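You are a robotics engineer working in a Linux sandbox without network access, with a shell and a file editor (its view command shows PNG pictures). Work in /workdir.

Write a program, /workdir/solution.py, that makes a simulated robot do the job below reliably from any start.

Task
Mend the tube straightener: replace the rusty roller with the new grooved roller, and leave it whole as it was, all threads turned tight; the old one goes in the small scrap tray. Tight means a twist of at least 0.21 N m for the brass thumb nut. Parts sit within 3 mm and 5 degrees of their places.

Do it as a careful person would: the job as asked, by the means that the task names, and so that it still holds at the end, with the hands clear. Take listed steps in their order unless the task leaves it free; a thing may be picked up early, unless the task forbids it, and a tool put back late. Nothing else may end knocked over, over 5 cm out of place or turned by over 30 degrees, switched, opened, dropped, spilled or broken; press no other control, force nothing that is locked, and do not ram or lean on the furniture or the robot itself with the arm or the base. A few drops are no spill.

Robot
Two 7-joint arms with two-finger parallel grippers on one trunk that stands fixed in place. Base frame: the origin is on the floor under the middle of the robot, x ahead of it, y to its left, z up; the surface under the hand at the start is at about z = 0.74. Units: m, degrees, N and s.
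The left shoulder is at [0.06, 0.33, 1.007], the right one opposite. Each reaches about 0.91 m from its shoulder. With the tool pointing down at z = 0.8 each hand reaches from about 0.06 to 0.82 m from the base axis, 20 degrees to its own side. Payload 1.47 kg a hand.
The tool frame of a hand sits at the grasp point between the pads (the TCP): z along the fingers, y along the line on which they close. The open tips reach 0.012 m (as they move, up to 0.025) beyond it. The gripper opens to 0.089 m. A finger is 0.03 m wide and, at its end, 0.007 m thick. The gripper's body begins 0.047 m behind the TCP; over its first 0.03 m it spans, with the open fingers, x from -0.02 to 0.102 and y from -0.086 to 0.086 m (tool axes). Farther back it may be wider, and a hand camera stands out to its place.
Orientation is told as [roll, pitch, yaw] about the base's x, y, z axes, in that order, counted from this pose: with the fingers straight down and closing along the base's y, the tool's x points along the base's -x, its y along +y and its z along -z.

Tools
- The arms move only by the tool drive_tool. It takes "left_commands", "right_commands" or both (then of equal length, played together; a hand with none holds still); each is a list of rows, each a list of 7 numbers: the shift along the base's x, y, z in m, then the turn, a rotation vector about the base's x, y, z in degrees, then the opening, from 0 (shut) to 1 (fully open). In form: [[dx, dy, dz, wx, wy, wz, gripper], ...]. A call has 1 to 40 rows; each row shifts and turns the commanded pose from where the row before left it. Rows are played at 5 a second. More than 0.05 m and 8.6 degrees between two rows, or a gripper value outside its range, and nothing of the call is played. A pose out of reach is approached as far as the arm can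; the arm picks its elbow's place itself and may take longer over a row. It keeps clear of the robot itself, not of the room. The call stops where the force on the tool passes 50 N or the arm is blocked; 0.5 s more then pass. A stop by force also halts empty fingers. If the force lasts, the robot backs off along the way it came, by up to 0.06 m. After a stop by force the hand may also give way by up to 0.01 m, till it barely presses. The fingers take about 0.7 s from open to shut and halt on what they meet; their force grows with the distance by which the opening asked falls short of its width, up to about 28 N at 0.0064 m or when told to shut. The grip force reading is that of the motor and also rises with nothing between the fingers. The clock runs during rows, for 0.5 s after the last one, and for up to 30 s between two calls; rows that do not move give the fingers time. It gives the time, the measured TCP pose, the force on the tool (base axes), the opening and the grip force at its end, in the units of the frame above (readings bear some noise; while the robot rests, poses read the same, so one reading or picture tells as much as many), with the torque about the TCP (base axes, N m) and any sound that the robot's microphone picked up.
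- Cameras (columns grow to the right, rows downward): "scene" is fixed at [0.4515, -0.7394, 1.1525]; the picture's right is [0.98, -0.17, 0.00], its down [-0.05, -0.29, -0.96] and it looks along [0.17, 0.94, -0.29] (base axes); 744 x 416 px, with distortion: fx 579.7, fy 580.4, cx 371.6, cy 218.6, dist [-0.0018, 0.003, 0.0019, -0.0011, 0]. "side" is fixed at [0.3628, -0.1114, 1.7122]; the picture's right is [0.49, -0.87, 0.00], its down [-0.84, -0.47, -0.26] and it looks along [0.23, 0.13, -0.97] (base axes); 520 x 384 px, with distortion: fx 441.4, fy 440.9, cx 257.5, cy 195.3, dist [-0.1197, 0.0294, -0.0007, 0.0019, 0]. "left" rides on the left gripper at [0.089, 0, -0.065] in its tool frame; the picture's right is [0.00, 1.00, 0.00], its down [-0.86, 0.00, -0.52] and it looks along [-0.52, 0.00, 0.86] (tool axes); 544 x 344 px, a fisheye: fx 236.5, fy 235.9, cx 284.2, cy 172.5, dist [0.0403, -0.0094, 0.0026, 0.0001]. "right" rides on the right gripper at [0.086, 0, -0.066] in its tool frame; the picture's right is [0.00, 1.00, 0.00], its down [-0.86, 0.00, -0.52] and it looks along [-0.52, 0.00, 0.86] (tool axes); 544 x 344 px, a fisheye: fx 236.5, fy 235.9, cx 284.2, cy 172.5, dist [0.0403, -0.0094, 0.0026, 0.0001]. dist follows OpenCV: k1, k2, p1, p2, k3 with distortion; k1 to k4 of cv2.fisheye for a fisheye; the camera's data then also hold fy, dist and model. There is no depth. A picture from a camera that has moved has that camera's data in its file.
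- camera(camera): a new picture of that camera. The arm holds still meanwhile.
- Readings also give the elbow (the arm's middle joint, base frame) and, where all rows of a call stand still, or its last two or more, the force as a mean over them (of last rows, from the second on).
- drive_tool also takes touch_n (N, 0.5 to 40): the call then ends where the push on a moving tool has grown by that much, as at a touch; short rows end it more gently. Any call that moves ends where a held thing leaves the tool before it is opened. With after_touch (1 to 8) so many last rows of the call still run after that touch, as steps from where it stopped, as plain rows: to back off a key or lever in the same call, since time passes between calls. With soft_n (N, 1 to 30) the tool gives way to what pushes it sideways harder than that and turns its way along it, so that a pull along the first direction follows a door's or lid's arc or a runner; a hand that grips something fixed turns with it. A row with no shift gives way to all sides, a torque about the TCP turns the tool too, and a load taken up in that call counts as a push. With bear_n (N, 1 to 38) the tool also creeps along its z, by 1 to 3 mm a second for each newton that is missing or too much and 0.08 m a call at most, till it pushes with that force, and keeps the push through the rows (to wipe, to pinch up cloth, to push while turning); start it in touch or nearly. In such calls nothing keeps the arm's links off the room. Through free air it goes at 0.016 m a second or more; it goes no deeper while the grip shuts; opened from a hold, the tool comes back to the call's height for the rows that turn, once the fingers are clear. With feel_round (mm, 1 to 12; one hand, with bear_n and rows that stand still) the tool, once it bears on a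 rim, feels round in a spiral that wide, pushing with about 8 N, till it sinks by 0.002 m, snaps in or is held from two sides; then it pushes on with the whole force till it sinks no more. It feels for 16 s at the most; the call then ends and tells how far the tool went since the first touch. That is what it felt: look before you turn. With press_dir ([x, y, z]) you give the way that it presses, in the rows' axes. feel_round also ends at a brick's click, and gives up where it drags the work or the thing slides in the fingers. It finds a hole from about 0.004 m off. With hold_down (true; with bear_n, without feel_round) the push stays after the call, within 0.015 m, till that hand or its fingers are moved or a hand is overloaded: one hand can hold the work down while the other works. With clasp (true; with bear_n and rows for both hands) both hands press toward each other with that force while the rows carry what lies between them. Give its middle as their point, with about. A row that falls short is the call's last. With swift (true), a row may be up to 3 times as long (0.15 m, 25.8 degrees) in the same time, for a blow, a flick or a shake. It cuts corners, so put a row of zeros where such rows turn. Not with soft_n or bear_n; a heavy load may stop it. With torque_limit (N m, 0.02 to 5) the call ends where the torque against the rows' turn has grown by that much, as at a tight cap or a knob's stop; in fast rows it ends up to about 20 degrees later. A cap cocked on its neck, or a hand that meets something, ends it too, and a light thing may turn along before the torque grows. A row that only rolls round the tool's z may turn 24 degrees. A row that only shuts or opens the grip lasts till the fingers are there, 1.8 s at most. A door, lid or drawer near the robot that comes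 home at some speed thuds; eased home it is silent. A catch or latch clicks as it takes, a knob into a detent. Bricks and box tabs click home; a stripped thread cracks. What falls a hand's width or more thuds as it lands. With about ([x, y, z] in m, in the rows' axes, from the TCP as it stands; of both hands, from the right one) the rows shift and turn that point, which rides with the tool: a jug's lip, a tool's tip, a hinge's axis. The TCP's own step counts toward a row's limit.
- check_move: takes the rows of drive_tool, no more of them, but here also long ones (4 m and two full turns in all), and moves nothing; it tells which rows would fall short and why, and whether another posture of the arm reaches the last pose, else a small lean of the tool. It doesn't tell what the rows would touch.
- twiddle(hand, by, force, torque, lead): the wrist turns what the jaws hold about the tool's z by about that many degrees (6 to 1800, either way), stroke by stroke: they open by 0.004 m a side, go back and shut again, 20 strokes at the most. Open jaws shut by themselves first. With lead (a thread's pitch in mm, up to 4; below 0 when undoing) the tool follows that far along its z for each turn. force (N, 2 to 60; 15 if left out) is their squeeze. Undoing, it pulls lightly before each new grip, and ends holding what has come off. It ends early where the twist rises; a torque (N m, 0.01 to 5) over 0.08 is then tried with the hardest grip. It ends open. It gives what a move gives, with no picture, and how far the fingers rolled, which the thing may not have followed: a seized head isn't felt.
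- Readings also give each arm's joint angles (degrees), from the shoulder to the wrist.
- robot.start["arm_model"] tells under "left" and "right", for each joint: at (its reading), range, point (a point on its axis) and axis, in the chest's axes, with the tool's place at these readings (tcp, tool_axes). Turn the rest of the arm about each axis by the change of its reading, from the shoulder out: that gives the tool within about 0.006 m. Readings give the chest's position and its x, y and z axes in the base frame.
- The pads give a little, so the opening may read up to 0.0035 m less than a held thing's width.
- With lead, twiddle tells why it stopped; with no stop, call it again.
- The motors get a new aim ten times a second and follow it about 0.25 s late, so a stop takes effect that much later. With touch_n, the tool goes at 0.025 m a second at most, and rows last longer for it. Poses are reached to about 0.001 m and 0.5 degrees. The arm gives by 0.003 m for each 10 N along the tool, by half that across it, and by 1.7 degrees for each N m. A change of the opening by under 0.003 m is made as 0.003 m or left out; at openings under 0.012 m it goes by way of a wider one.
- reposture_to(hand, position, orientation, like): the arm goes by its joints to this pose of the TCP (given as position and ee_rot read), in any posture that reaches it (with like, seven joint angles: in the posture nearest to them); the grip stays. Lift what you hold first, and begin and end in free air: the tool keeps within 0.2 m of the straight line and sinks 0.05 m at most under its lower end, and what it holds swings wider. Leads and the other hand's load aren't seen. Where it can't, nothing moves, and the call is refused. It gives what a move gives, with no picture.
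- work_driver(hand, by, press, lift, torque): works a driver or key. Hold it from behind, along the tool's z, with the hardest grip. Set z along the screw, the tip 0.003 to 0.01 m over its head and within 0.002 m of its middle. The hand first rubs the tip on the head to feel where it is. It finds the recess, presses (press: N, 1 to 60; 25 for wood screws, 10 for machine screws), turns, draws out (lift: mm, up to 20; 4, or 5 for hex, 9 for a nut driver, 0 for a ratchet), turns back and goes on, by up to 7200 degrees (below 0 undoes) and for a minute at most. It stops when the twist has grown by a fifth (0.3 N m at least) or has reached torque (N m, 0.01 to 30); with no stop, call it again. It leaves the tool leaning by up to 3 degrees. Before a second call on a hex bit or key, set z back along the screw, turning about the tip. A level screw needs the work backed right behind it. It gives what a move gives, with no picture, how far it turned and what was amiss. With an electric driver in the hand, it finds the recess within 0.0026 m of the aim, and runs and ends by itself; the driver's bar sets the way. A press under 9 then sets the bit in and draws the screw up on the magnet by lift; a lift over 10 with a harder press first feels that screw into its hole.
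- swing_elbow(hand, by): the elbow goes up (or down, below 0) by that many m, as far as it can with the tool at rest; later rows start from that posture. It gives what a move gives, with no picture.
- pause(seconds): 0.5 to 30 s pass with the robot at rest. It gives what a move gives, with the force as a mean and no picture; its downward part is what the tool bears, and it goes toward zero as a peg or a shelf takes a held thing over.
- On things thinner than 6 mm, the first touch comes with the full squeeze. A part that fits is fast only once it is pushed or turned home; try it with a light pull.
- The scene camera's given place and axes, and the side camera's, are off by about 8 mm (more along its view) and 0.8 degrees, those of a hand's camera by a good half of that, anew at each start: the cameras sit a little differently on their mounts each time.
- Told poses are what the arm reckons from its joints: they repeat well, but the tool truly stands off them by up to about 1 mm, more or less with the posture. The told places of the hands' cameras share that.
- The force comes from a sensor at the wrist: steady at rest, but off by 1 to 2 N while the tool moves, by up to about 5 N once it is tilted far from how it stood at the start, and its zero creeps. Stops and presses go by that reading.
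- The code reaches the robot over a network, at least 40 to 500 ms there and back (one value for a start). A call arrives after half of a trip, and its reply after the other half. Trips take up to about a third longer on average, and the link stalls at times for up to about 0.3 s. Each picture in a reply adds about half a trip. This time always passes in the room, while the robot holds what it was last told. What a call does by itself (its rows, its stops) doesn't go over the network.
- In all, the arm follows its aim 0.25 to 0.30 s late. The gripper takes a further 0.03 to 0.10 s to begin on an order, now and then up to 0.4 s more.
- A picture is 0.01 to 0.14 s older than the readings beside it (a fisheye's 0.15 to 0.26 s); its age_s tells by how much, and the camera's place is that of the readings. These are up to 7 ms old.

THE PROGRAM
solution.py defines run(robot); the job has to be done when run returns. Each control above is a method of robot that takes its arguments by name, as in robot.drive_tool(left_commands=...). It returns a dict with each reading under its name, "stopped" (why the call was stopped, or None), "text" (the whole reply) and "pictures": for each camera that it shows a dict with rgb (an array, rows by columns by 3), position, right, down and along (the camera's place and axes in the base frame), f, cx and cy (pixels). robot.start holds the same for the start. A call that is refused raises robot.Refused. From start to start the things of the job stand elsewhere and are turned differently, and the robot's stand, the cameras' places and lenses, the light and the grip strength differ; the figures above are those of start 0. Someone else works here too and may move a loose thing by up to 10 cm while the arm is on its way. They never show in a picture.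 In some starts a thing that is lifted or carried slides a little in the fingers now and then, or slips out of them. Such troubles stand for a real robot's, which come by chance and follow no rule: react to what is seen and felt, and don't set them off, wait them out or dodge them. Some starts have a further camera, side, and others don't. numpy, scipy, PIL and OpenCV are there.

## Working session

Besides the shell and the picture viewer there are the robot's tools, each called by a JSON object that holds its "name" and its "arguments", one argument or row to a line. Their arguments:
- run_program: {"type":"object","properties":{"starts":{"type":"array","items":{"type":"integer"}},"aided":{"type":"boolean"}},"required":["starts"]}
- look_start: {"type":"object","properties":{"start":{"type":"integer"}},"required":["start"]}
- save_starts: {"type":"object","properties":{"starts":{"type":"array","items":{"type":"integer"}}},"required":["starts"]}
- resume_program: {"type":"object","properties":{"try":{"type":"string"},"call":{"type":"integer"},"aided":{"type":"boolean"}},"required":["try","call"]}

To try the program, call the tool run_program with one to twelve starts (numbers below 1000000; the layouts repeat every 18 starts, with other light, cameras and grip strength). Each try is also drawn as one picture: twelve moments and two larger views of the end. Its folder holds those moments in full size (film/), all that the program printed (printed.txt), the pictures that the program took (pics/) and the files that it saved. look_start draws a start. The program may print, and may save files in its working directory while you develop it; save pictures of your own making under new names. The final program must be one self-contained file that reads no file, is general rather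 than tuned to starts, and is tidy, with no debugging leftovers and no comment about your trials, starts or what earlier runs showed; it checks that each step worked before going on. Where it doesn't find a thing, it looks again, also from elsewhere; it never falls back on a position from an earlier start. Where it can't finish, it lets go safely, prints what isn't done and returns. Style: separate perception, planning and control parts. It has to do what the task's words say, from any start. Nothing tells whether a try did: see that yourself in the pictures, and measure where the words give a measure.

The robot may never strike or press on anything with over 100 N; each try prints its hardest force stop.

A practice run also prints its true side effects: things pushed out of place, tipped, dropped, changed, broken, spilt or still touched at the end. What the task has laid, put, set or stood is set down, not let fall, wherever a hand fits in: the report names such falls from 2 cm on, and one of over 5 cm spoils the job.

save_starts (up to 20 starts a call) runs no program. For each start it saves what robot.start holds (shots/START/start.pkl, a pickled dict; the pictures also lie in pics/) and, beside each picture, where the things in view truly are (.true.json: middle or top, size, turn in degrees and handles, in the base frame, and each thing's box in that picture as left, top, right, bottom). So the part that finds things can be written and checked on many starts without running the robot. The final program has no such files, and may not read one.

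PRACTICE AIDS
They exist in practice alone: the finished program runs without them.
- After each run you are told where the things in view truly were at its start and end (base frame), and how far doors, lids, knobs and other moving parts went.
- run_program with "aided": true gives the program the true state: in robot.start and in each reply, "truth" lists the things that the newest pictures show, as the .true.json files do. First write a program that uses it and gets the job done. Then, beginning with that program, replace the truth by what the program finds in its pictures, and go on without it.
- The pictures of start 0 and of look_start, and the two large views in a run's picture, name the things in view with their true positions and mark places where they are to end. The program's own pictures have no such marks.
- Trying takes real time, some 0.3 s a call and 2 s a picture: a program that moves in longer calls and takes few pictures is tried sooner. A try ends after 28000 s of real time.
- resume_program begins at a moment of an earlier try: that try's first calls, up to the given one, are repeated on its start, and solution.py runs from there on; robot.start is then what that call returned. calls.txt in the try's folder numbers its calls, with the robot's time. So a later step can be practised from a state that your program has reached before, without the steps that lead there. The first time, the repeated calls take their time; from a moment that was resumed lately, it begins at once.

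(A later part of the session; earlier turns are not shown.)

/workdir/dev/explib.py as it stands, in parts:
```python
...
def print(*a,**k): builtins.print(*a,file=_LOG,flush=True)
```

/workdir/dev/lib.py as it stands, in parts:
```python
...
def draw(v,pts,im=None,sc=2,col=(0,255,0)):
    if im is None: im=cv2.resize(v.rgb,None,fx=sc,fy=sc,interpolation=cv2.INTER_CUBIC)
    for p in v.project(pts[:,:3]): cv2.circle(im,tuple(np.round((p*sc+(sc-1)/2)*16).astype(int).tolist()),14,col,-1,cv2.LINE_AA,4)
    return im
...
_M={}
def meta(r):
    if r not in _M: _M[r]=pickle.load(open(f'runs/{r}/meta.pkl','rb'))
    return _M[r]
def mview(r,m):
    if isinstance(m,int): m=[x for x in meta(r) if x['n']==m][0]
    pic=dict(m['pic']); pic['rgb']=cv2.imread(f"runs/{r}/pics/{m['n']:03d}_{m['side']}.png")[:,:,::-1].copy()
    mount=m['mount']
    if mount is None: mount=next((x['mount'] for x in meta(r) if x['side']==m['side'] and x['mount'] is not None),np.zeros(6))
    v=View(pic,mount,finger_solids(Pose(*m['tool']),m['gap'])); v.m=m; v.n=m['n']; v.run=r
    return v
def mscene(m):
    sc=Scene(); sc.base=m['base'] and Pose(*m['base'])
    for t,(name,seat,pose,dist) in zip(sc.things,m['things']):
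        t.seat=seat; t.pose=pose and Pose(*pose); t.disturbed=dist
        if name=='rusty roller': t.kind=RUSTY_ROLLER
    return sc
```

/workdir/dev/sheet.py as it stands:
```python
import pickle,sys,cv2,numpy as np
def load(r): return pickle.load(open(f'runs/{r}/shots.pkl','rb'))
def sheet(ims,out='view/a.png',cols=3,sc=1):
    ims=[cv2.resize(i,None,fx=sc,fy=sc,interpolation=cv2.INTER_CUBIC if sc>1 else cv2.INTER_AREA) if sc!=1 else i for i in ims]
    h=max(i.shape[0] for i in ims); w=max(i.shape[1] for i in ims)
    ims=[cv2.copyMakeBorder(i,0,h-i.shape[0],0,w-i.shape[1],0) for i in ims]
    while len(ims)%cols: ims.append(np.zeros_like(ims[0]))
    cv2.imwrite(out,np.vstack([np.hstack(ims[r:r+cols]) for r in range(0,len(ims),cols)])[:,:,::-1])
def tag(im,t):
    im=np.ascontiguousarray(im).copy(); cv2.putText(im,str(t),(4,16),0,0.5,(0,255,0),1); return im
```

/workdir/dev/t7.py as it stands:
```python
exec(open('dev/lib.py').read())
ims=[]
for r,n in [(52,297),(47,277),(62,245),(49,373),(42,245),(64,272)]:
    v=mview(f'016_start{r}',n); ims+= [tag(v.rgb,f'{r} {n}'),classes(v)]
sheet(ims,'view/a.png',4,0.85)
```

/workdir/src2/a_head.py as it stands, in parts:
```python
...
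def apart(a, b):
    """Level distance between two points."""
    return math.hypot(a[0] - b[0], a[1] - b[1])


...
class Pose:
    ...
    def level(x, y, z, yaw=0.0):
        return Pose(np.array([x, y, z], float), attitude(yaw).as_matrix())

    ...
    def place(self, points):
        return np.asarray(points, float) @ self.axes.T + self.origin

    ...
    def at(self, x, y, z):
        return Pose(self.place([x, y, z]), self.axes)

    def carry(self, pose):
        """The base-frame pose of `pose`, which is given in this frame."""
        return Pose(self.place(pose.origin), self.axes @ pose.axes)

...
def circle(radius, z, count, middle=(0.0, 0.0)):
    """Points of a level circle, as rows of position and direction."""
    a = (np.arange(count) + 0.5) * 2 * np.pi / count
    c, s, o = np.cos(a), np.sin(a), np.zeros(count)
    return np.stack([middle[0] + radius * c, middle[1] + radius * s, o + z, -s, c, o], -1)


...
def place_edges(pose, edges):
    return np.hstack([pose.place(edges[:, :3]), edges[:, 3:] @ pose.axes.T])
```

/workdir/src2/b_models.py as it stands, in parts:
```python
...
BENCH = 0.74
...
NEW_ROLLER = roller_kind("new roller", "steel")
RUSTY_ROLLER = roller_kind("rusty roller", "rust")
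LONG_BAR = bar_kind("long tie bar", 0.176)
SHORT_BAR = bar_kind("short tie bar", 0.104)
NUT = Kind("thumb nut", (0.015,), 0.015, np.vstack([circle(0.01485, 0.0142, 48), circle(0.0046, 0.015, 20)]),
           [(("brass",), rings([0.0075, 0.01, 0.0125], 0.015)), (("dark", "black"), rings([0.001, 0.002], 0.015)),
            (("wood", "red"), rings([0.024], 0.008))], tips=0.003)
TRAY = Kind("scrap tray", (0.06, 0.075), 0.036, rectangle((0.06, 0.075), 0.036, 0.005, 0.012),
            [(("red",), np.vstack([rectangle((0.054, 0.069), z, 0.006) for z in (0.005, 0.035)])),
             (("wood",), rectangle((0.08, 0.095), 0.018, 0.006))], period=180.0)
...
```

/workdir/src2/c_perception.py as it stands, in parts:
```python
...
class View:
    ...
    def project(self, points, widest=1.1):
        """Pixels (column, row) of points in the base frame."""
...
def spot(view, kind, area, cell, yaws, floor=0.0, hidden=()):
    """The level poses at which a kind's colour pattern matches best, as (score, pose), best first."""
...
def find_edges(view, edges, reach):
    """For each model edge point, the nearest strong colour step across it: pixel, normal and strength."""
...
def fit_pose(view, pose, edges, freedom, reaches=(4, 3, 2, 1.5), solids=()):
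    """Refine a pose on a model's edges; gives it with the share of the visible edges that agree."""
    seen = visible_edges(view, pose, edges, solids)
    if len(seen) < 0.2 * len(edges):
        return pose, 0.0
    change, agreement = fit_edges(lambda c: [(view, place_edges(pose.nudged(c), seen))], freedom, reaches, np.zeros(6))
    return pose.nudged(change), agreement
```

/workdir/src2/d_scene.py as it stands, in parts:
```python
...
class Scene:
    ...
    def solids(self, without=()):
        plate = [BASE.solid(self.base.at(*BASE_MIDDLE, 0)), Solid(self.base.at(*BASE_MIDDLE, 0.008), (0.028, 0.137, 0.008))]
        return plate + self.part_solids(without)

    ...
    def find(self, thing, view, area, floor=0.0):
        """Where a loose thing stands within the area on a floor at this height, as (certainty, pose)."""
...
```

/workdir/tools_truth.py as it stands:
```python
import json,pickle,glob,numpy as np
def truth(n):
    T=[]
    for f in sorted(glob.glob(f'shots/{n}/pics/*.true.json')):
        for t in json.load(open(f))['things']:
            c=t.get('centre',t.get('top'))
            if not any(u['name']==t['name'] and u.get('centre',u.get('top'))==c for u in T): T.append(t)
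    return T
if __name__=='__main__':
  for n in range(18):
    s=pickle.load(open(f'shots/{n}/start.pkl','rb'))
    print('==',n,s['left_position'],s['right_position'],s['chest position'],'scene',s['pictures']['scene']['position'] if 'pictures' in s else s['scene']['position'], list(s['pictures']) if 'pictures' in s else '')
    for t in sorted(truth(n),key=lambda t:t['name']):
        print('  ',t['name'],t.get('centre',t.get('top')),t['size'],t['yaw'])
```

View /workdir/view/a.png

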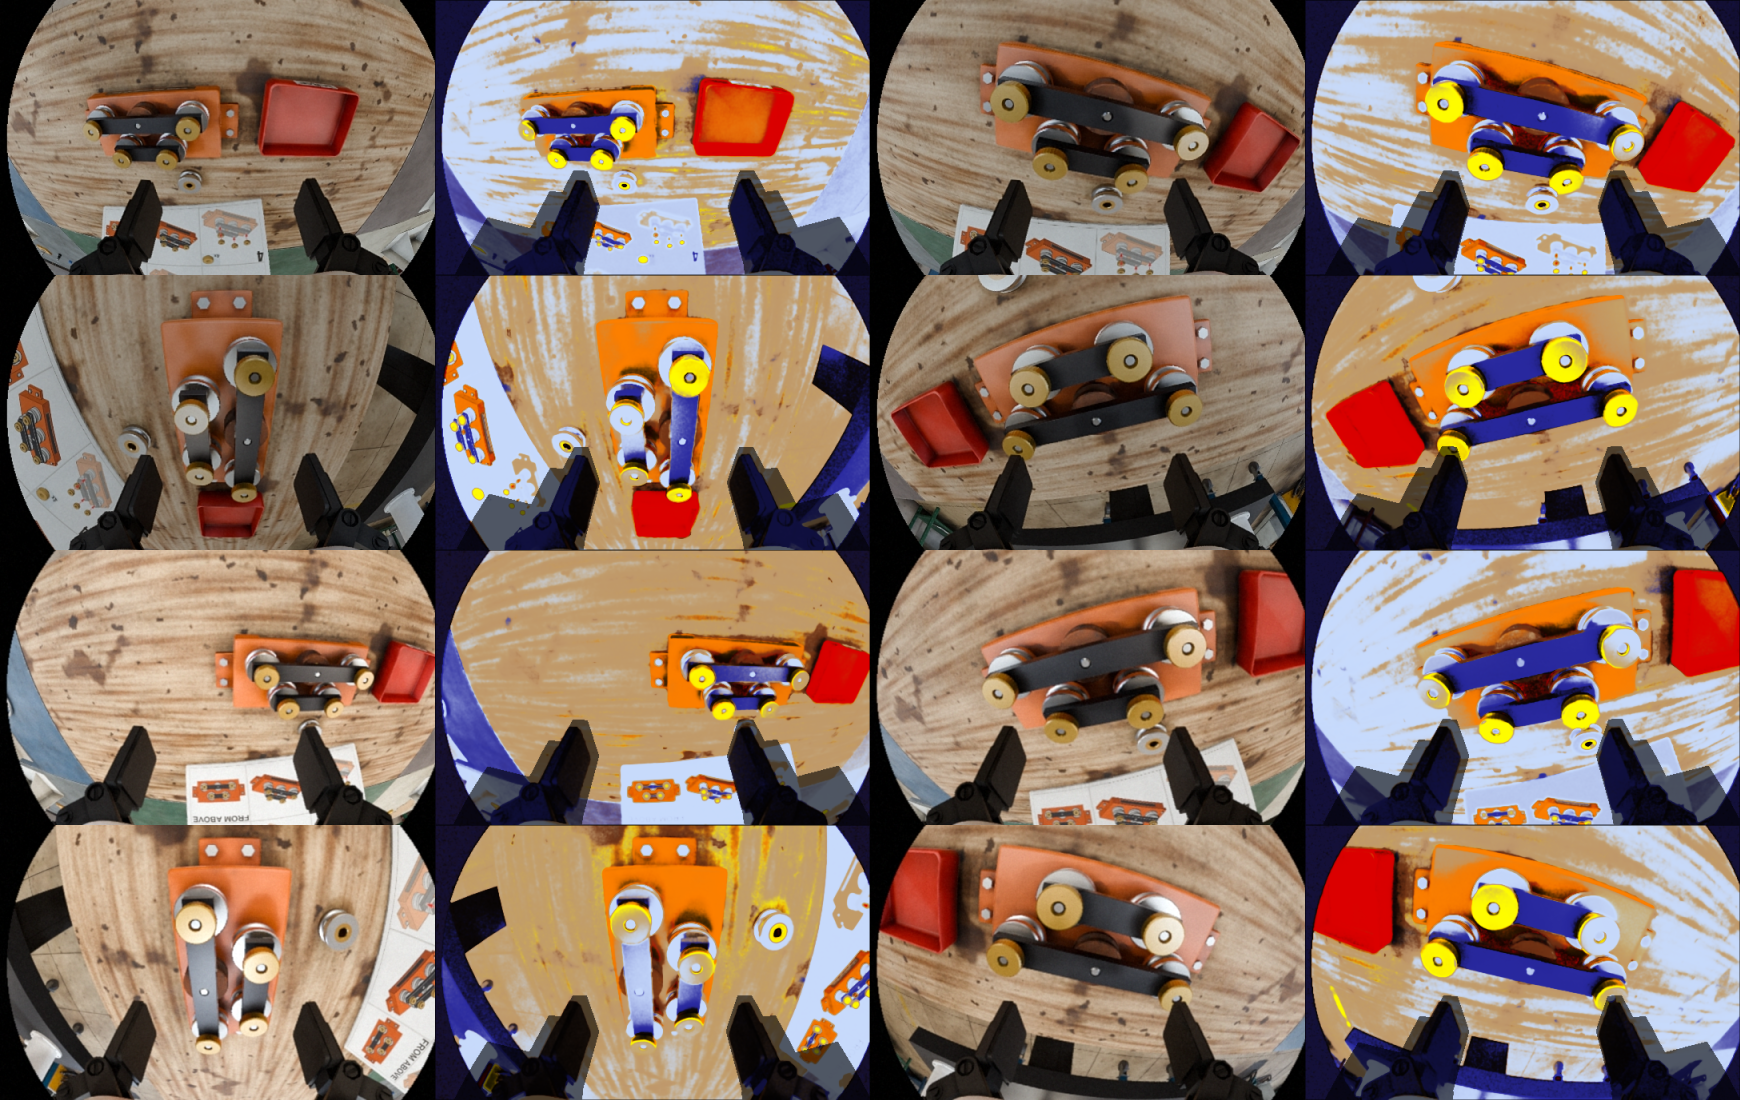

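```bash
cd /workdir; ls runs/016_start52/pics/*.png | wc -l; ls runs/016_start52/pics/*.png | xargs -n1 basename | tr '\n' ' '; python - <<'E'
import pickle
m=pickle.load(open('/workdir/runs/016_start52/meta.pkl','rb'))
print([x['n'] for x in m])
E
head -30 runs/016_start52/calls.txt | cut -c1-150
```

```text
41
000_left.png 000_right.png 000_scene.png 000_side.png 007_left.png 012_left.png 017_left.png 021_left.png 030_right.png 035_right.png 040_right.png 044_right.png 049_right.png 129_right.png 133_right.png 146_left.png 219_left.png 223_left.png 232_left.png 237_left.png 241_left.png 245_left.png 254_left.png 259_left.png 262_left.png 267_left.png 271_left.png 279_left.png 285_left.png 288_left.png 293_left.png 305_right.png 309_right.png 313_right.png 317_right.png 321_right.png 326_right.png 330_right.png 334_right.png 338_right.png 342_right.png [6, 10, 14, 18, 25, 29, 33, 37, 41, 106, 110, 121, 186, 190, 198, 203, 206, 210, 218, 223, 226, 230, 234, 242, 247, 250, 254, 265, 269, 273, 277, 281, 285, 289, 293, 297, 301]
1 4.6 s drive_tool
2 6.8 s reposture_to
3 7.0 s check_move
4 9.0 s drive_tool
5 10.2 s pause
6 10.3 s camera
7 10.6 s check_move
8 12.2 s drive_tool
9 13.4 s pause
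10 13.5 s camera
11 13.8 s check_move
12 16.5 s drive_tool
13 17.7 s pause
14 17.8 s camera
15 18.1 s check_move
16 20.8 s drive_tool
17 21.9 s pause
18 22.1 s camera
19 25.2 s drive_tool
20 30.1 s drive_tool
21 32.4 s reposture_to
22 32.5 s check_move
23 34.2 s drive_tool
24 35.4 s pause
25 35.5 s camera
26 35.8 s check_move
27 37.4 s drive_tool
28 38.6 s pause
29 38.7 s camera
30 39.0 s check_move
```

```bash
cd /workdir; python - <<'E'
s=open('dev/lib.py').read()
s=s.replace("""    if r not in _M: _M[r]=pickle.load(open(f'runs/{r}/meta.pkl','rb'))""","""    if r not in _M:
        _M[r]=pickle.load(open(f'runs/{r}/meta.pkl','rb'))
        fs=sorted((f for f in glob.glob(f'runs/{r}/pics/*.png') if '/000_' not in f),key=lambda f:int(f.split('/')[-1].split('_')[0]))
        for m,f in zip(_M[r],fs): m['file']=f""")
s=s.replace("""cv2.imread(f"runs/{r}/pics/{m['n']:03d}_{m['side']}.png")""","cv2.imread(m['file'])")
open('dev/lib.py','w').write(s)
E
python dev/t7.py
```

```text
(no output)
```

View /workdir/view/a.png

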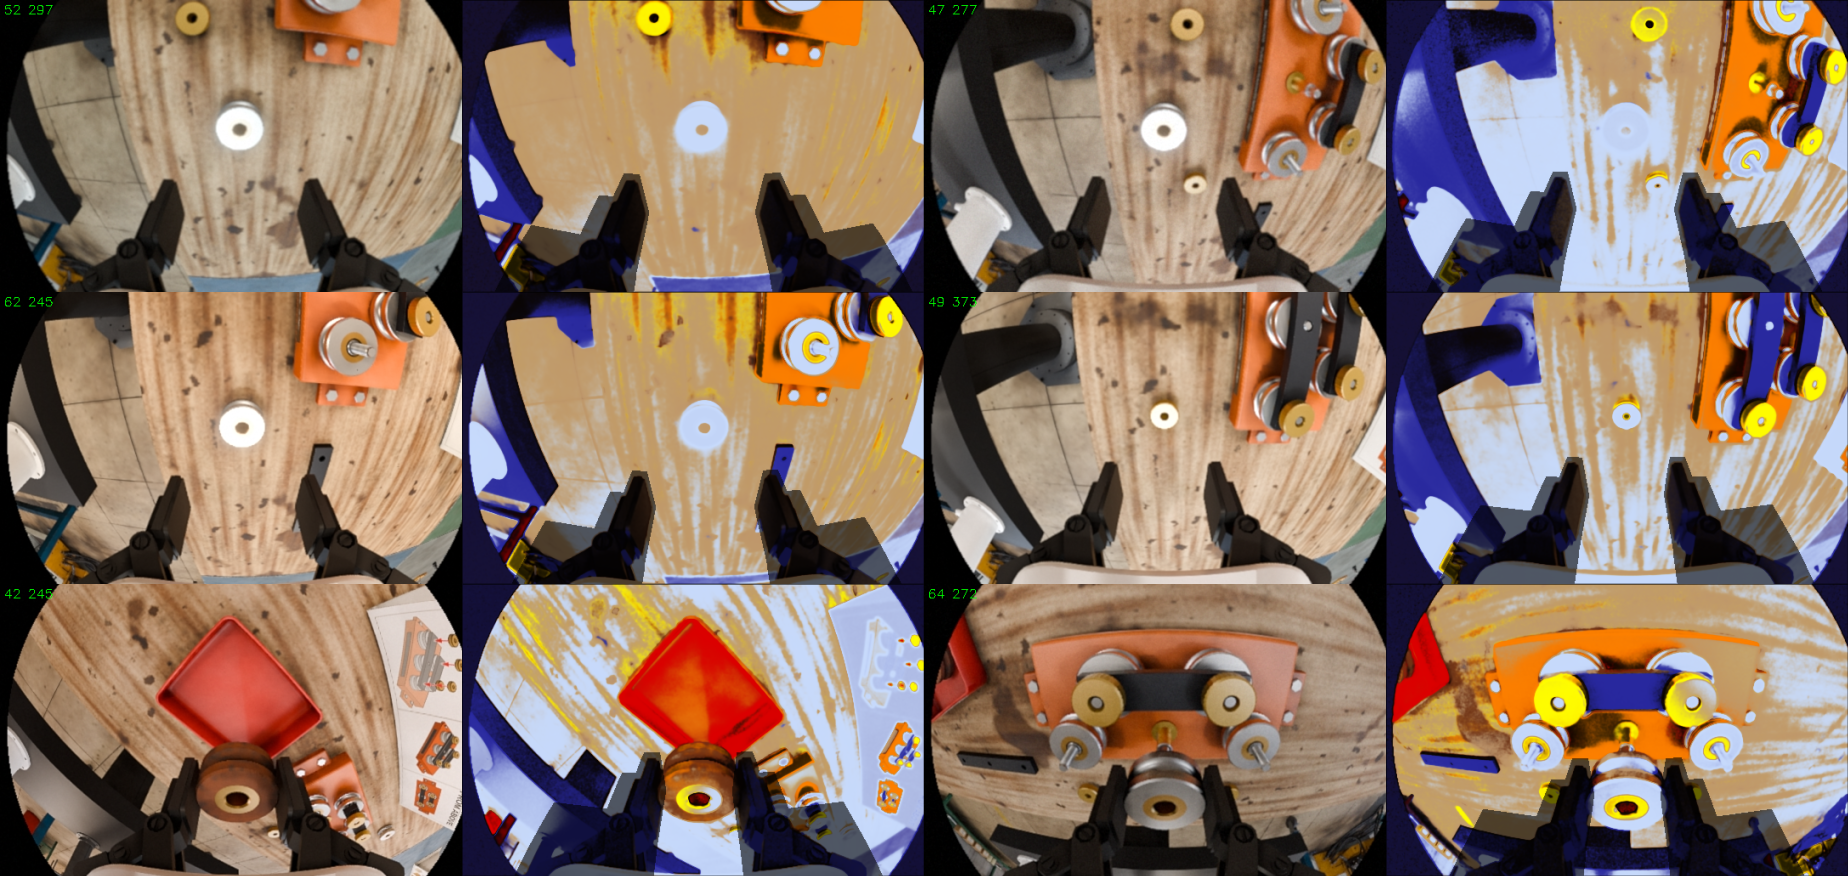

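```bash
cd /workdir; cat > dev/t8.py <<'E'
exec(open('dev/lib.py').read())
for r in sorted(glob.glob('runs/016_*')):
    r=r[5:]; M=meta(r); out=[]
    last={}
    for m in M:
        T=[t for t in m['truth'] if 'centre' in t]
        for t in T:
            if t['name']=='small scrap tray' or (t['name']=='grooved roller' and t['centre'][2]<0.76):
                k=t['name'][:5]; p=tuple(t['centre'][:2])
                if k in last and apart(last[k],p)>0.003: out.append(f"[{m['n']} {k} moved {last[k]}->{p}]")
                last[k]=p
        if m['load'] is not None:
            name=m['things'][m['load']][0]; kind=dict((k.name,k) for k in (NEW_ROLLER,RUSTY_ROLLER,NUT,LONG_BAR))[name]
            tool=Pose(*m['tool']); held=tool.carry(Pose(*m['hold'])).place([0,0,kind.height/2])
            t=min(T,key=lambda t:np.linalg.norm(np.array(t['centre'])-held))
            d=(np.array(t['centre'])-held)@tool.axes*1e3
            out.append('%d%s(%.0f,%.0f,%.0f)%s'%(m['n'],name[0],*d,'/%d'%t['tilt'] if t['tilt'] else ''))
    print(r,' '.join(out))
E
python dev/t8.py
```

```text
016_start42 106t(0,-0,-0) 110t(0,0,-1) 201t(-0,-1,0) 205t(0,0,1) 218l(0,-0,0) 221l(-1,-0,0) 225l(1,-1,1) 238r(-0,-0,0) 241r(-1,-1,0) 245r(-1,-0,0)
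016_start47 112t(1,0,1)/1 116t(1,-0,0)/1 189t(1,0,0) 193t(1,-0,0) 206l(1,-1,0) 209l(0,-0,0) 213l(1,-0,0) 226r(-1,-1,0) 229r(-1,-1,0) 233r(1,-1,-1) 237r(1,-2,-0)
016_start49 106t(0,-0,-0) 110t(-0,-0,-0) 198t(-0,-0,1)/1 202t(0,0,1)/1 215l(1,-1,0) 218l(1,-0,-0) 222l(0,-0,-0) 235r(-1,1,0) 238r(-0,0,-0) 242r(0,0,0) 246r(1,1,0) 262n(1,-2,0) 265n(1,0,0) 269n(1,0,0) [277 groov moved (0.756, -0.106)->(0.508, 0.108)] 282n(0,0,-0) 285n(0,1,-0) 290n(-0,1,-0) 305l(-0,0,0) 308l(0,0,1) 313l(1,0,0) 328t(0,-0,-1) 331t(1,1,0) 336t(0,1,0)
016_start50 106t(-0,1,-0) 110t(-1,1,-1) 183t(-1,0,-0) 187t(-0,0,-0) 200l(-0,-0,0) 203l(0,-0,0) 207l(-0,-0,1) 223r(0,1,0) 226r(2,1,0) 230r(0,1,0) 234r(1,1,-0) 247n(0,1,0) 250n(2,0,0) 254n(1,1,0) [265 groov moved (0.708, 0.019)->(0.457, -0.223)]
016_start52 106t(1,0,-0) 110t(0,0,-0) 186t(-0,0,-0) 190t(-0,-0,-1) 203l(-1,-0,-0) 206l(-0,-0,1) 210l(-2,0,1) 223r(-1,-1,-0) 226r(1,-1,0) 230r(0,-0,-0) 234r(0,-1,0) 247n(0,0,0) 250n(1,-1,-0) 254n(0,-1,-0) [265 groov moved (0.767, 0.022)->(0.549, -0.226)]
016_start54 106t(0,-0,0) 110t(-0,-0,0) 189t(0,-0,0) 193t(0,-1,1) 206l(-0,-0,-0) 209l(-1,0,1) 213l(-0,0,2) 229r(1,-1,0) 232r(1,-1,-0) 236r(-0,-1,-0)
016_start55 106t(1,0,-0) 110t(-0,0,0) 183t(0,-0,0) 187t(1,-0,0) 200l(0,-0,0) 203l(1,-1,-0) 207l(1,-1,0) 223r(1,-1,0) 226r(1,-0,0) 230r(1,-0,-0) 234r(0,-1,-0)
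016_start56 106t(0,-0,-0) 110t(1,0,-0) 186t(-0,-0,-1) 190t(-0,-0,-0) 203l(-1,0,0) 206l(-1,1,0) 222r(-0,-1,0) 225r(-1,-1,0) 229r(-0,-0,1) 233r(0,-0,0) 249n(-0,-0,-0) 252n(-0,0,1) 256n(-0,-0,0) [264 groov moved (0.756, -0.193)->(0.53, -0.175)]
016_start61 106t(1,1,-0) 110t(2,1,0) 189t(-0,0,1) 193t(1,1,-0) 206l(0,1,-0) 209l(1,1,1) 213l(1,0,1) 229r(-2,-1,-0) 232r(-1,0,0) 236r(-1,1,1) 240r(-0,1,1) 256n(-1,1,-0) 259n(0,0,-0) 264n(2,-0,-0) 268n(0,-0,-0) 283l(0,1,-0) 286l(0,0,0) 291l(-0,1,0)/1 306t(-0,1,-0) 309t(1,1,-0) 314t(2,0,-0)
016_start62 106t(1,1,-1) 110t(1,-0,-0) 189t(1,0,-0) 193t(1,-1,1) 206l(0,-1,0) 209l(1,-1,1) 213l(1,0,-0) 226r(-0,-1,-0) 229r(-1,-1,0) 233r(1,-1,-0) 237r(1,-1,0)
016_start64 106t(0,1,0) 110t(1,1,-0) 189t(1,1,0) 193t(1,0,0)/1 206l(1,-0,0) 209l(1,0,0) 213l(2,-0,0) 229r(1,0,-0) 232r(1,0,-0) 236r(2,-1,0) 240r(2,0,0) 253n(0,-0,0) 264n(-1,-1,-0) 267n(1,-2,-0) 272n(-0,-1,-0)
016_start66 106t(-0,0,-0) 110t(1,0,0) 183t(-0,-0,-1) 187t(0,-1,-1) 200l(-0,-0,-0) 203l(-0,-1,0) 207l(-0,-0,0) 220r(0,0,-0) 223r(0,-0,-1) 227r(0,0,0) 231r(1,-0,-0)
```

```bash
cd /workdir/runs; grep -n "" 016_start56/log.txt | sed -n '/look 198/,/look 222/p' | cut -d: -f2- | sed -E 's/ q \[[^]]*\]//' | cut -c1-260; cat 016_start56/printed.txt; python - <<'E'
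import pickle
for m in pickle.load(open('016_start56/meta.pkl','rb')):
    if 200<m['n']<240: print(m['n'],[t for t in m['truth'] if t['name']=='long tie bar'])
E
```

```text
    * look 198 long[0.614, 0.026, 0.801]/0 rusty[0.613, 0.026, 0.783]/0
    = refit_base view198 -> True <0.6142 0.0250 0.7400 y-0.1 l0.0>
    #199 t329 l n1  p [0.6141, 0.0251, 0.8705] e [0.0, -0.1, 89.9] F [-0.5, -0.1, -0.2] Mz -0.01 gap 0.0356 gf 0.2  
    #200 t332 l n10 {'touch_n': 5.0} p [0.6148, 0.025, 0.8226] e [0.1, -0.1, 89.9] F [-0.5, 0.2, 0.0] Mz -0.01 gap 0.0356 gf 0.1  
  < approach Grip(left [0.6142 0.0250 0.8232] y90 t0 g0.036)
  #201 t333 l n1  p [0.6144, 0.0249, 0.823] e [0.2, -0.1, 89.9] F [-2.5, 0.0, 0.2] Mz 0.0 gap 0.0241 gf 27.8  
  * look 203 long[0.614, 0.026, 0.801]/0 rusty[0.613, 0.026, 0.783]/0
  = measure_load left view203 -> (<0.6149 0.0253 0.7961 y-0.1 l0.0>,0.8212)
  > lift left
    #204 t337 l n10 {'touch_n': 18} p [0.6141, 0.0251, 0.8698] e [0.1, -0.1, 89.9] F [-0.2, 0.2, -3.6] Mz -0.02 gap 0.0241 gf 27.7  
    * look 206 long[0.614, 0.026, 0.848]/0 rusty[0.613, 0.026, 0.783]/0
    = measure_load left view206 -> (<0.6150 0.0254 0.8434 y-0.2 l0.1>,0.8605)
< take left
> lay_aside left
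  = plan_place -> (Grip(left [0.5087 0.1849 0.7672] y90 t0 g0.036),<0.5087 0.1849 0.7400 y-0.1 l0.0>)
  > set_down left Grip(left [0.5087 0.1849 0.7672] y90 t0 g0.036) <0.5087 0.1849 0.7400 y-0.1 l0.0>
    #208 t341 l n8  p [0.5088, 0.185, 0.8703] e [-0.1, 0.0, 89.9] F [-0.5, 0.0, 0.0] Mz -0.01 gap 0.0 gf 22.7 heard: thud | stopped in row 8 (left hand): the held thing left the tool 
  ! set_down Slipped('the left hand lost what it held')
! lay_aside Slipped('the left hand lost what it held')
> release left 0.036
  #209 t342 l n1  p [0.5085, 0.1853, 0.8702] e [0.0, -0.1, 89.9] F [-0.4, 0.1, -0.2] Mz -0.02 gap 0.0361 gf 0.1  
> search long tie bar
  #211 t345 l n8  p [0.5122, 0.1864, 0.9202] e [-0.1, 0.0, 30.0] F [-0.2, 0.2, -0.3] Mz -0.02 gap 0.0888 gf 0.2  
  * look 213 long[0.522, 0.171, 0.745]/0
  = find long tie bar view213 (0.62,0,0.3,0.56) -> (0.4703,<0.5217 0.1706 0.7400 y-0.1 l0.0>)
> scrap rusty roller
  > fetch rusty roller f
    > take rusty roller f
      > approach rusty roller f
        = plan_pick -> Grip(left [0.6142 0.0250 0.7975] y180 t0 g0.058)
        #215 t352 l n20  p [0.6147, 0.0249, 0.8701] e [-0.1, 0.0, 179.8] F [0.3, 0.4, -0.2] Mz -0.01 gap 0.0577 gf 0.2  
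        * look 217 rusty[0.613, 0.026, 0.783]/0
        = refit_base view217 -> True <0.6143 0.0253 0.7400 y-0.1 l0.0>
        #218 t354 l n1  p [0.6144, 0.0244, 0.8699] e [-0.1, 0.2, 179.7] F [-0.5, 0.1, 0.0] Mz -0.01 gap 0.0577 gf 0.1  
        #219 t358 l n15 {'touch_n': 5.0} p [0.6135, 0.0246, 0.7976] e [-0.1, 0.1, 179.7] F [-0.2, -0.2, -0.1] Mz -0.01 gap 0.0577 gf 0.1  
      < approach Grip(left [0.6143 0.0253 0.7975] y180 t0 g0.058)
      #220 t360 l n1  p [0.6138, 0.0253, 0.7977] e [-0.3, 0.2, 179.8] F [-1.4, 2.8, 0.4] Mz -0.02 gap 0.0459 gf 27.8  
      * look 222 rusty[0.614, 0.026, 0.783]/0
FAILED Trouble('the fingers did not get round the new roller')
203 [{'name': 'long tie bar', 'centre': [0.614, 0.026, 0.801], 'size': [0.176, 0.024, 0.01], 'yaw': -90.0, 'tilt': 0, 'foot_top_z': [0.796, 0.806]}]
206 [{'name': 'long tie bar', 'centre': [0.614, 0.026, 0.848], 'size': [0.176, 0.024, 0.01], 'yaw': -90.0, 'tilt': 0, 'foot_top_z': [0.843, 0.853]}]
213 [{'name': 'long tie bar', 'centre': [0.522, 0.171, 0.745], 'size': [0.176, 0.024, 0.01], 'yaw': -91.0, 'tilt': 0, 'foot_top_z': [0.74, 0.75]}]
217 [{'name': 'long tie bar', 'centre': [0.522, 0.171, 0.745], 'size': [0.176, 0.024, 0.01], 'yaw': -91.0, 'tilt': 0, 'foot_top_z': [0.74, 0.75]}]
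222 [{'name': 'long tie bar', 'centre': [0.522, 0.171, 0.745], 'size': [0.176, 0.024, 0.01], 'yaw': -91.0, 'tilt': 0, 'foot_top_z': [0.74, 0.75]}]
225 [{'name': 'long tie bar', 'centre': [0.522, 0.171, 0.745], 'size': [0.176, 0.024, 0.01], 'yaw': -91.0, 'tilt': 0, 'foot_top_z': [0.74, 0.75]}]
229 [{'name': 'long tie bar', 'centre': [0.522, 0.171, 0.745], 'size': [0.176, 0.024, 0.01], 'yaw': -91.0, 'tilt': 0, 'foot_top_z': [0.74, 0.75]}]
233 [{'name': 'long tie bar', 'centre': [0.522, 0.171, 0.745], 'size': [0.176, 0.024, 0.01], 'yaw': -91.0, 'tilt': 0, 'foot_top_z': [0.74, 0.75]}]
```

```bash
cd /workdir/runs; grep -l -E "left the tool|Slipped" 0*/log.txt; grep -h -o -E "sound[^|]*" 016*/log.txt | sort | uniq -c; sed -n '/look 227/,/look 239/p' 016_start66/log.txt | sed -E 's/ q \[[^]]*\]//' | cut -c1-220
```

```text
010_start5/log.txt
016_start56/log.txt
  * look 227 rusty[0.621, 0.096, 0.884]/0
  > confirm scrap tray view227
    = find scrap tray view227 (0.6267,0.1285,0.015,0.015) -> (0.6031,<0.6293 0.1283 0.7400 y173.6 l0.0>)
  < confirm True
  > set_down right Grip(right [0.6239 0.0986 0.7705] y-95 t0 g0.058) <0.6239 0.0986 0.7440 y174.5 l0.0>
    #229 t346 r n2  p [0.6242, 0.099, 0.8689] e [0.0, 0.0, -95.6] F [0.0, 0.0, -2.1] Mz 0.0 gap 0.046 gf 27.9  
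    * look 231 rusty[0.624, 0.099, 0.854]/0 small[0.629, 0.128, 0.758]/0
    = measure_load right view231 -> (<0.6250 0.0972 0.8419 y84.6 l0.1>,0.5439)
    #232 t352 r n18 {'touch_n': 5.0} p [0.6238, 0.099, 0.7796] e [0.1, 0.0, -95.6] F [0.0, 0.2, -2.2] Mz 0.0 gap 0.046 gf 27.8  
    #233 t354 r n9 {'touch_n': 3.0} p [0.6242, 0.0982, 0.7713] e [0.0, 0.0, -95.6] F [0.1, 0.0, -1.1] Mz 0.0 gap 0.046 gf 27.7 stopped in row 8 (right hand): TOUCH 
    > release right 0.058
      #234 t355 r n1  p [0.6238, 0.0988, 0.7718] e [0.0, 0.0, -95.6] F [-0.3, 0.2, 0.3] Mz 0.0 gap 0.0576 gf 0.0  
      #235 t358 r n10  p [0.6236, 0.099, 0.8697] e [-0.1, 0.0, -95.6] F [0.0, -0.1, 0.3] Mz -0.01 gap 0.0576 gf 0.1  
  < set_down True
> mount new roller (0,0,0.031)
  > fetch new roller f
    > take new roller f
      > approach new roller f
        = plan_pick -> Grip(right [0.5344 -0.4220 0.7665] y-90 t0 g0.070)
        #237 t364 r n22  p [0.5335, -0.4228, 0.8707] e [-0.1, 0.2, -90.3] F [-0.1, 0.4, 0.7] Mz 0.01 gap 0.0696 gf 0.0  
        * look 239 grooved[0.533, -0.421, 0.752]/0
```

```bash
cd /workdir; cat > dev/t9.py <<'E'
exec(open('dev/lib.py').read())
ims=[]
def crop(v,pts,sc=3,half=110):
    im=draw(v,pts,sc=sc); c=v.project(pts[:,:3]).mean(0)*sc; h=half*sc
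    im=cv2.copyMakeBorder(im,h,h,h,h,0); x,y=int(c[0]),int(c[1]); return im[y:y+2*h,x:x+2*h]
for r,n in [(42,245),(54,236)]:
    v=mview(f'016_start{r}',n); sc=mscene(v.m)
    t=[t for t in v.m['truth'] if t['name']=='small scrap tray'][0]
    p=Pose.level(*t['centre'][:2],BENCH,t['yaw']+90)
    c,q=sc.find(sc.tray,v,(*p.origin[:2],.015,.015)); print(t,c,q.origin,q.yaw,spot(v,TRAY,(*p.origin[:2],.015,.015),.003,np.arange(0,180,4),0,sc.solids([sc.tray]))[0])
    ims.append(crop(v,place_edges(q,TRAY.edges),2,120))
for r,n in [(64,272),(64,253),(54,232),(49,290)]:
    v=mview(f'016_start{r}',n); m=v.m; p=Pose(*m['tool']).carry(Pose(*m['hold']))
    q,a=fit_pose(v,p,NEW_ROLLER.edges,[.003,.003,.0002,0,0,0]); print(a)
    ims.append(crop(v,place_edges(q,NEW_ROLLER.edges),4,60))
sheet(ims,'view/a.png',3)
E
python dev/t9.py
```

```text
{'name': 'small scrap tray', 'centre': [0.563, 0.094, 0.758], 'size': [0.15, 0.12, 0.036], 'yaw': -80.0, 'tilt': 0, 'foot_top_z': [0.74, 0.776]} 0.2548359469320829 [0.56 0.09 0.74] 7.704923332373243 (0.6595351696014404, Pose(origin=array([0.56, 0.09, 0.74]), axes=array([[ 0.99, -0.14,  0.  ],
       [ 0.14,  0.99,  0.  ],
       [ 0.  ,  0.  ,  1.  ]])))
{'name': 'small scrap tray', 'centre': [0.578, 0.206, 0.758], 'size': [0.15, 0.12, 0.036], 'yaw': -112.0, 'tilt': 0, 'foot_top_z': [0.74, 0.776]} 0.44546265148169084 [0.58 0.2  0.74] 158.06058437734436 (0.5743710994720459, Pose(origin=array([0.58, 0.21, 0.74]), axes=array([[-0.94, -0.34,  0.  ],
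       [ 0.34, -0.94,  0.  ],
       [ 0.  ,  0.  ,  1.  ]])))
0.35593220591545105
0.3756353557109833
0.457602322101593
0.47434696555137634
```

View /workdir/view/a.png

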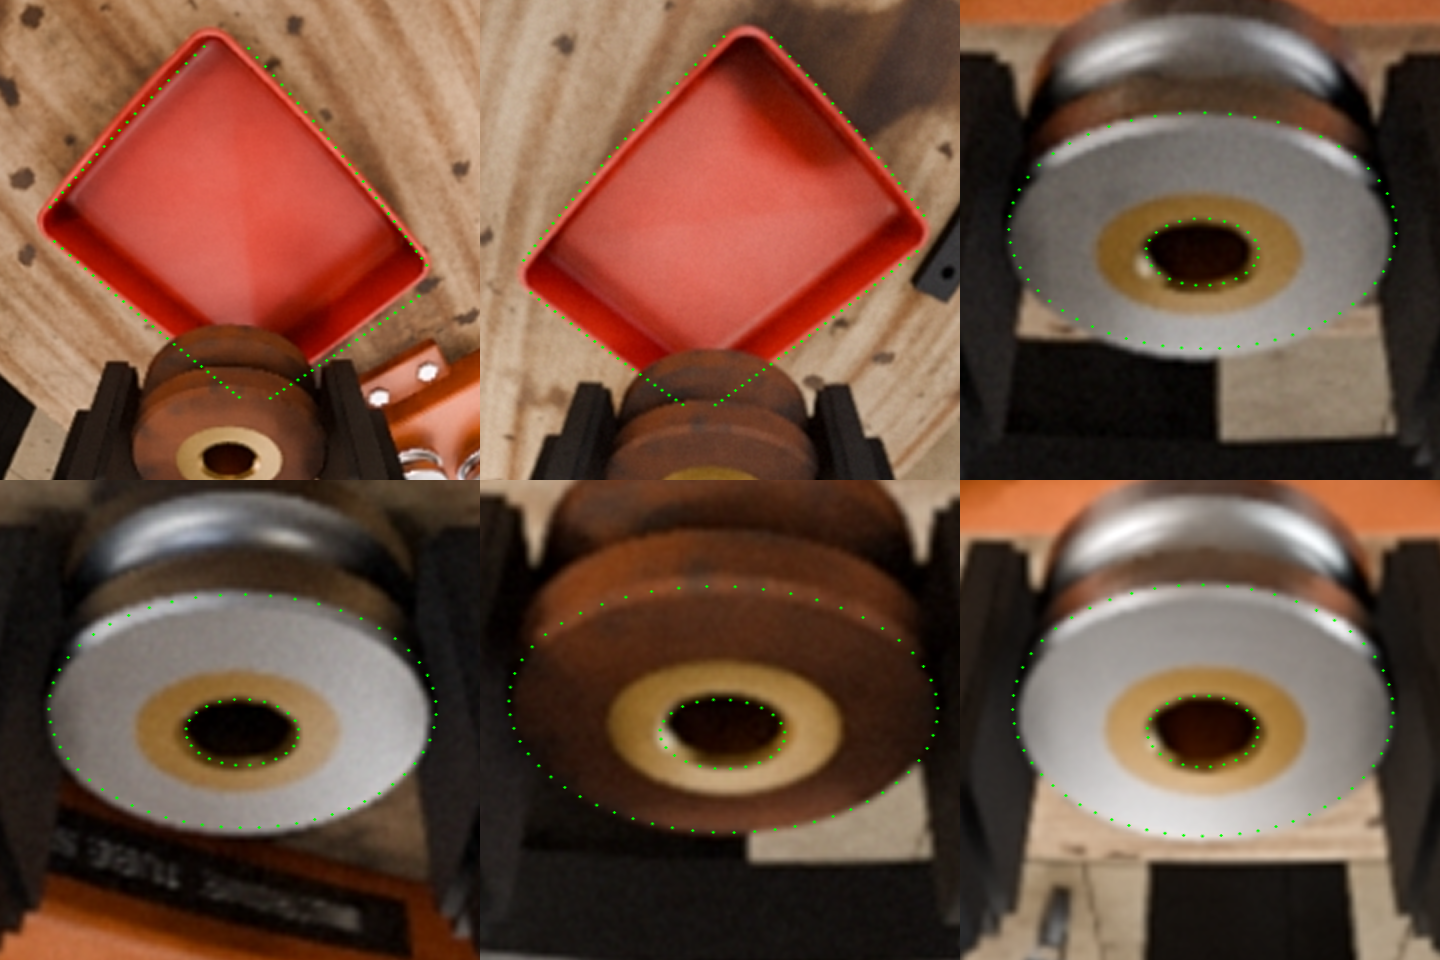

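```bash
cd /workdir; cat > dev/t10.py <<'E'
exec(open('dev/lib.py').read())
from scipy.optimize import least_squares
def ringfit(v,p,r,z,reach=3,free_z=False):
    x=np.array([0,0,r,z])
    for rc in (reach,2,1.5):
        E=lambda x:place_edges(p,circle(x[2],x[3],72,x[:2]))
        found,n,s=find_edges(v,E(x),rc)
        k=4 if free_z else 3
        f=lambda y:s*np.sum((v.project(E(np.r_[y,x[k:]])[:,:3])-found)*n,1)
        o=least_squares(f,x[:k],loss='cauchy',f_scale=.5,x_scale=1e-3); x=np.r_[o.x,x[k:]]
    return x,np.mean(s*(abs(o.fun)<.6))
for r in sorted(glob.glob('runs/016_*'))+['runs/014_start40']:
    r=r[5:]
    for m in meta(r):
        if m['load'] is not None and m['things'][m['load']][0]=='new roller' and m['stack'][-1] in('lift','line_up'):
            v=mview(r,m); p=Pose(*m['tool']).carry(Pose(*m['hold']))
            b,ab=ringfit(v,p,.012,.024,5); p=p.at(*b[:2],0)
            o,ao=ringfit(v,p,.0225,.0235); i,ai=ringfit(v,p,.0063,.024)
            print(r,m['n'],'bush',b[:3]*1e3,'%.2f'%ab,'outer',o[:3]*1e3,'%.2f'%ao,'bore',i[:3]*1e3,'%.2f'%ai,'yaw %.0f lean %.0f'%(Pose(*m['tool']).yaw-p.yaw,Pose(*m['tool']).lean))
E
python dev/t10.py
```

```text
016_start49 265 bush [-0.53 -0.22 11.94] 1.00 outer [ 0.47  0.03 22.92] 0.56 bore [0.63 0.   6.29] 0.68 yaw 180 lean 20
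016_start49 285 bush [ 0.78 -0.47 11.96] 0.99 outer [-0.15  0.35 23.5 ] 0.60 bore [ 0.09 -0.23  7.  ] 0.89 yaw -60 lean 0
016_start49 290 bush [ 1.41 -1.06 11.95] 1.00 outer [-0.28  0.37 23.36] 0.54 bore [-0.56  1.04  5.82] 0.89 yaw -60 lean 0
016_start50 250 bush [-0.06  0.34 11.93] 0.97 outer [ 0.32 -0.13 22.98] 0.56 bore [-0.1   0.    7.34] 0.68 yaw 180 lean 20
016_start52 250 bush [-0.3   0.18 11.96] 0.99 outer [-0.18 -0.02 22.52] 0.54 bore [ 0.76 -0.31  6.69] 0.71 yaw 165 lean 30
016_start56 252 bush [ 0.11 -0.35 11.88] 1.00 outer [ 0.45 -0.01 22.81] 0.61 bore [ 0.84 -0.01  6.35] 0.77 yaw 180 lean 20
016_start61 259 bush [ 0.65  0.08 11.89] 1.00 outer [-0.47  0.24 23.2 ] 0.55 bore [ 0.23 -0.04  6.97] 0.72 yaw -30 lean 0
016_start61 264 bush [-0.47  0.33 11.89] 1.00 outer [-0.39  0.35 23.12] 0.43 bore [-0.94  0.59  5.95] 1.00 yaw -30 lean 0
016_start61 268 bush [ 0.31 -0.53 11.87] 1.00 outer [-0.45  0.36 23.09] 0.48 bore [-1.01  0.59  5.92] 1.00 yaw -30 lean 0
016_start64 267 bush [ 0.38 -0.39 11.94] 0.99 outer [-0.25 -0.28 23.53] 0.51 bore [0.2  0.18 6.97] 0.91 yaw 30 lean 0
016_start64 272 bush [ 2.72 -0.04 12.06] 1.00 outer [-0.19 -0.11 23.86] 0.45 bore [-1.02 -0.58  5.9 ] 0.94 yaw 30 lean 0
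014_start40 223 bush [-0.7   0.01 11.72] 1.00 outer [ 0.27  0.22 22.92] 0.49 bore [0.79 0.83 5.77] 0.88 yaw 225 lean 0
```

```bash
cd /workdir; cat >> dev/lib.py <<'E'
def crop(v,pts,sc=3,half=110):
    im=draw(v,pts,sc=sc); c=v.project(pts[:,:3]); c=c[(c>-500).all(1)].mean(0)*sc; h=half*sc
    im=cv2.copyMakeBorder(im,h,h,h,h,0); x,y=int(c[0]),int(c[1]); return im[y:y+2*h,x:x+2*h]
KINDS={k.name:k for k in (NEW_ROLLER,RUSTY_ROLLER,NUT,LONG_BAR,SHORT_BAR,TRAY)}
E
cat > dev/t9.py <<'E'
exec(open('dev/lib.py').read())
ims=[]
for r,n in [(49,336),(61,314),(42,110),(49,198),(66,183),(47,116),(49,313),(66,203)]:
    v=mview(f'016_start{r}',n); m=v.m; p=Pose(*m['tool']).carry(Pose(*m['hold'])); k=KINDS[m['things'][m['load']][0]]
    q,a=fit_pose(v,p,k.edges,[.003,.003,.0002,0,0,0.03*bool(k.period)]); print(a)
    ims.append(tag(crop(v,place_edges(q,k.edges),*((5,45) if k is NUT else (2,112))),(r,n)))
sheet(ims,'view/a.png',4)
E
python dev/t9.py
```

```text
0.9206210970878601
0.8981720805168152
0.719333291053772
0.5995621085166931
0.5398187637329102
0.6192955374717712
0.9797979593276978
0.7672852277755737
```

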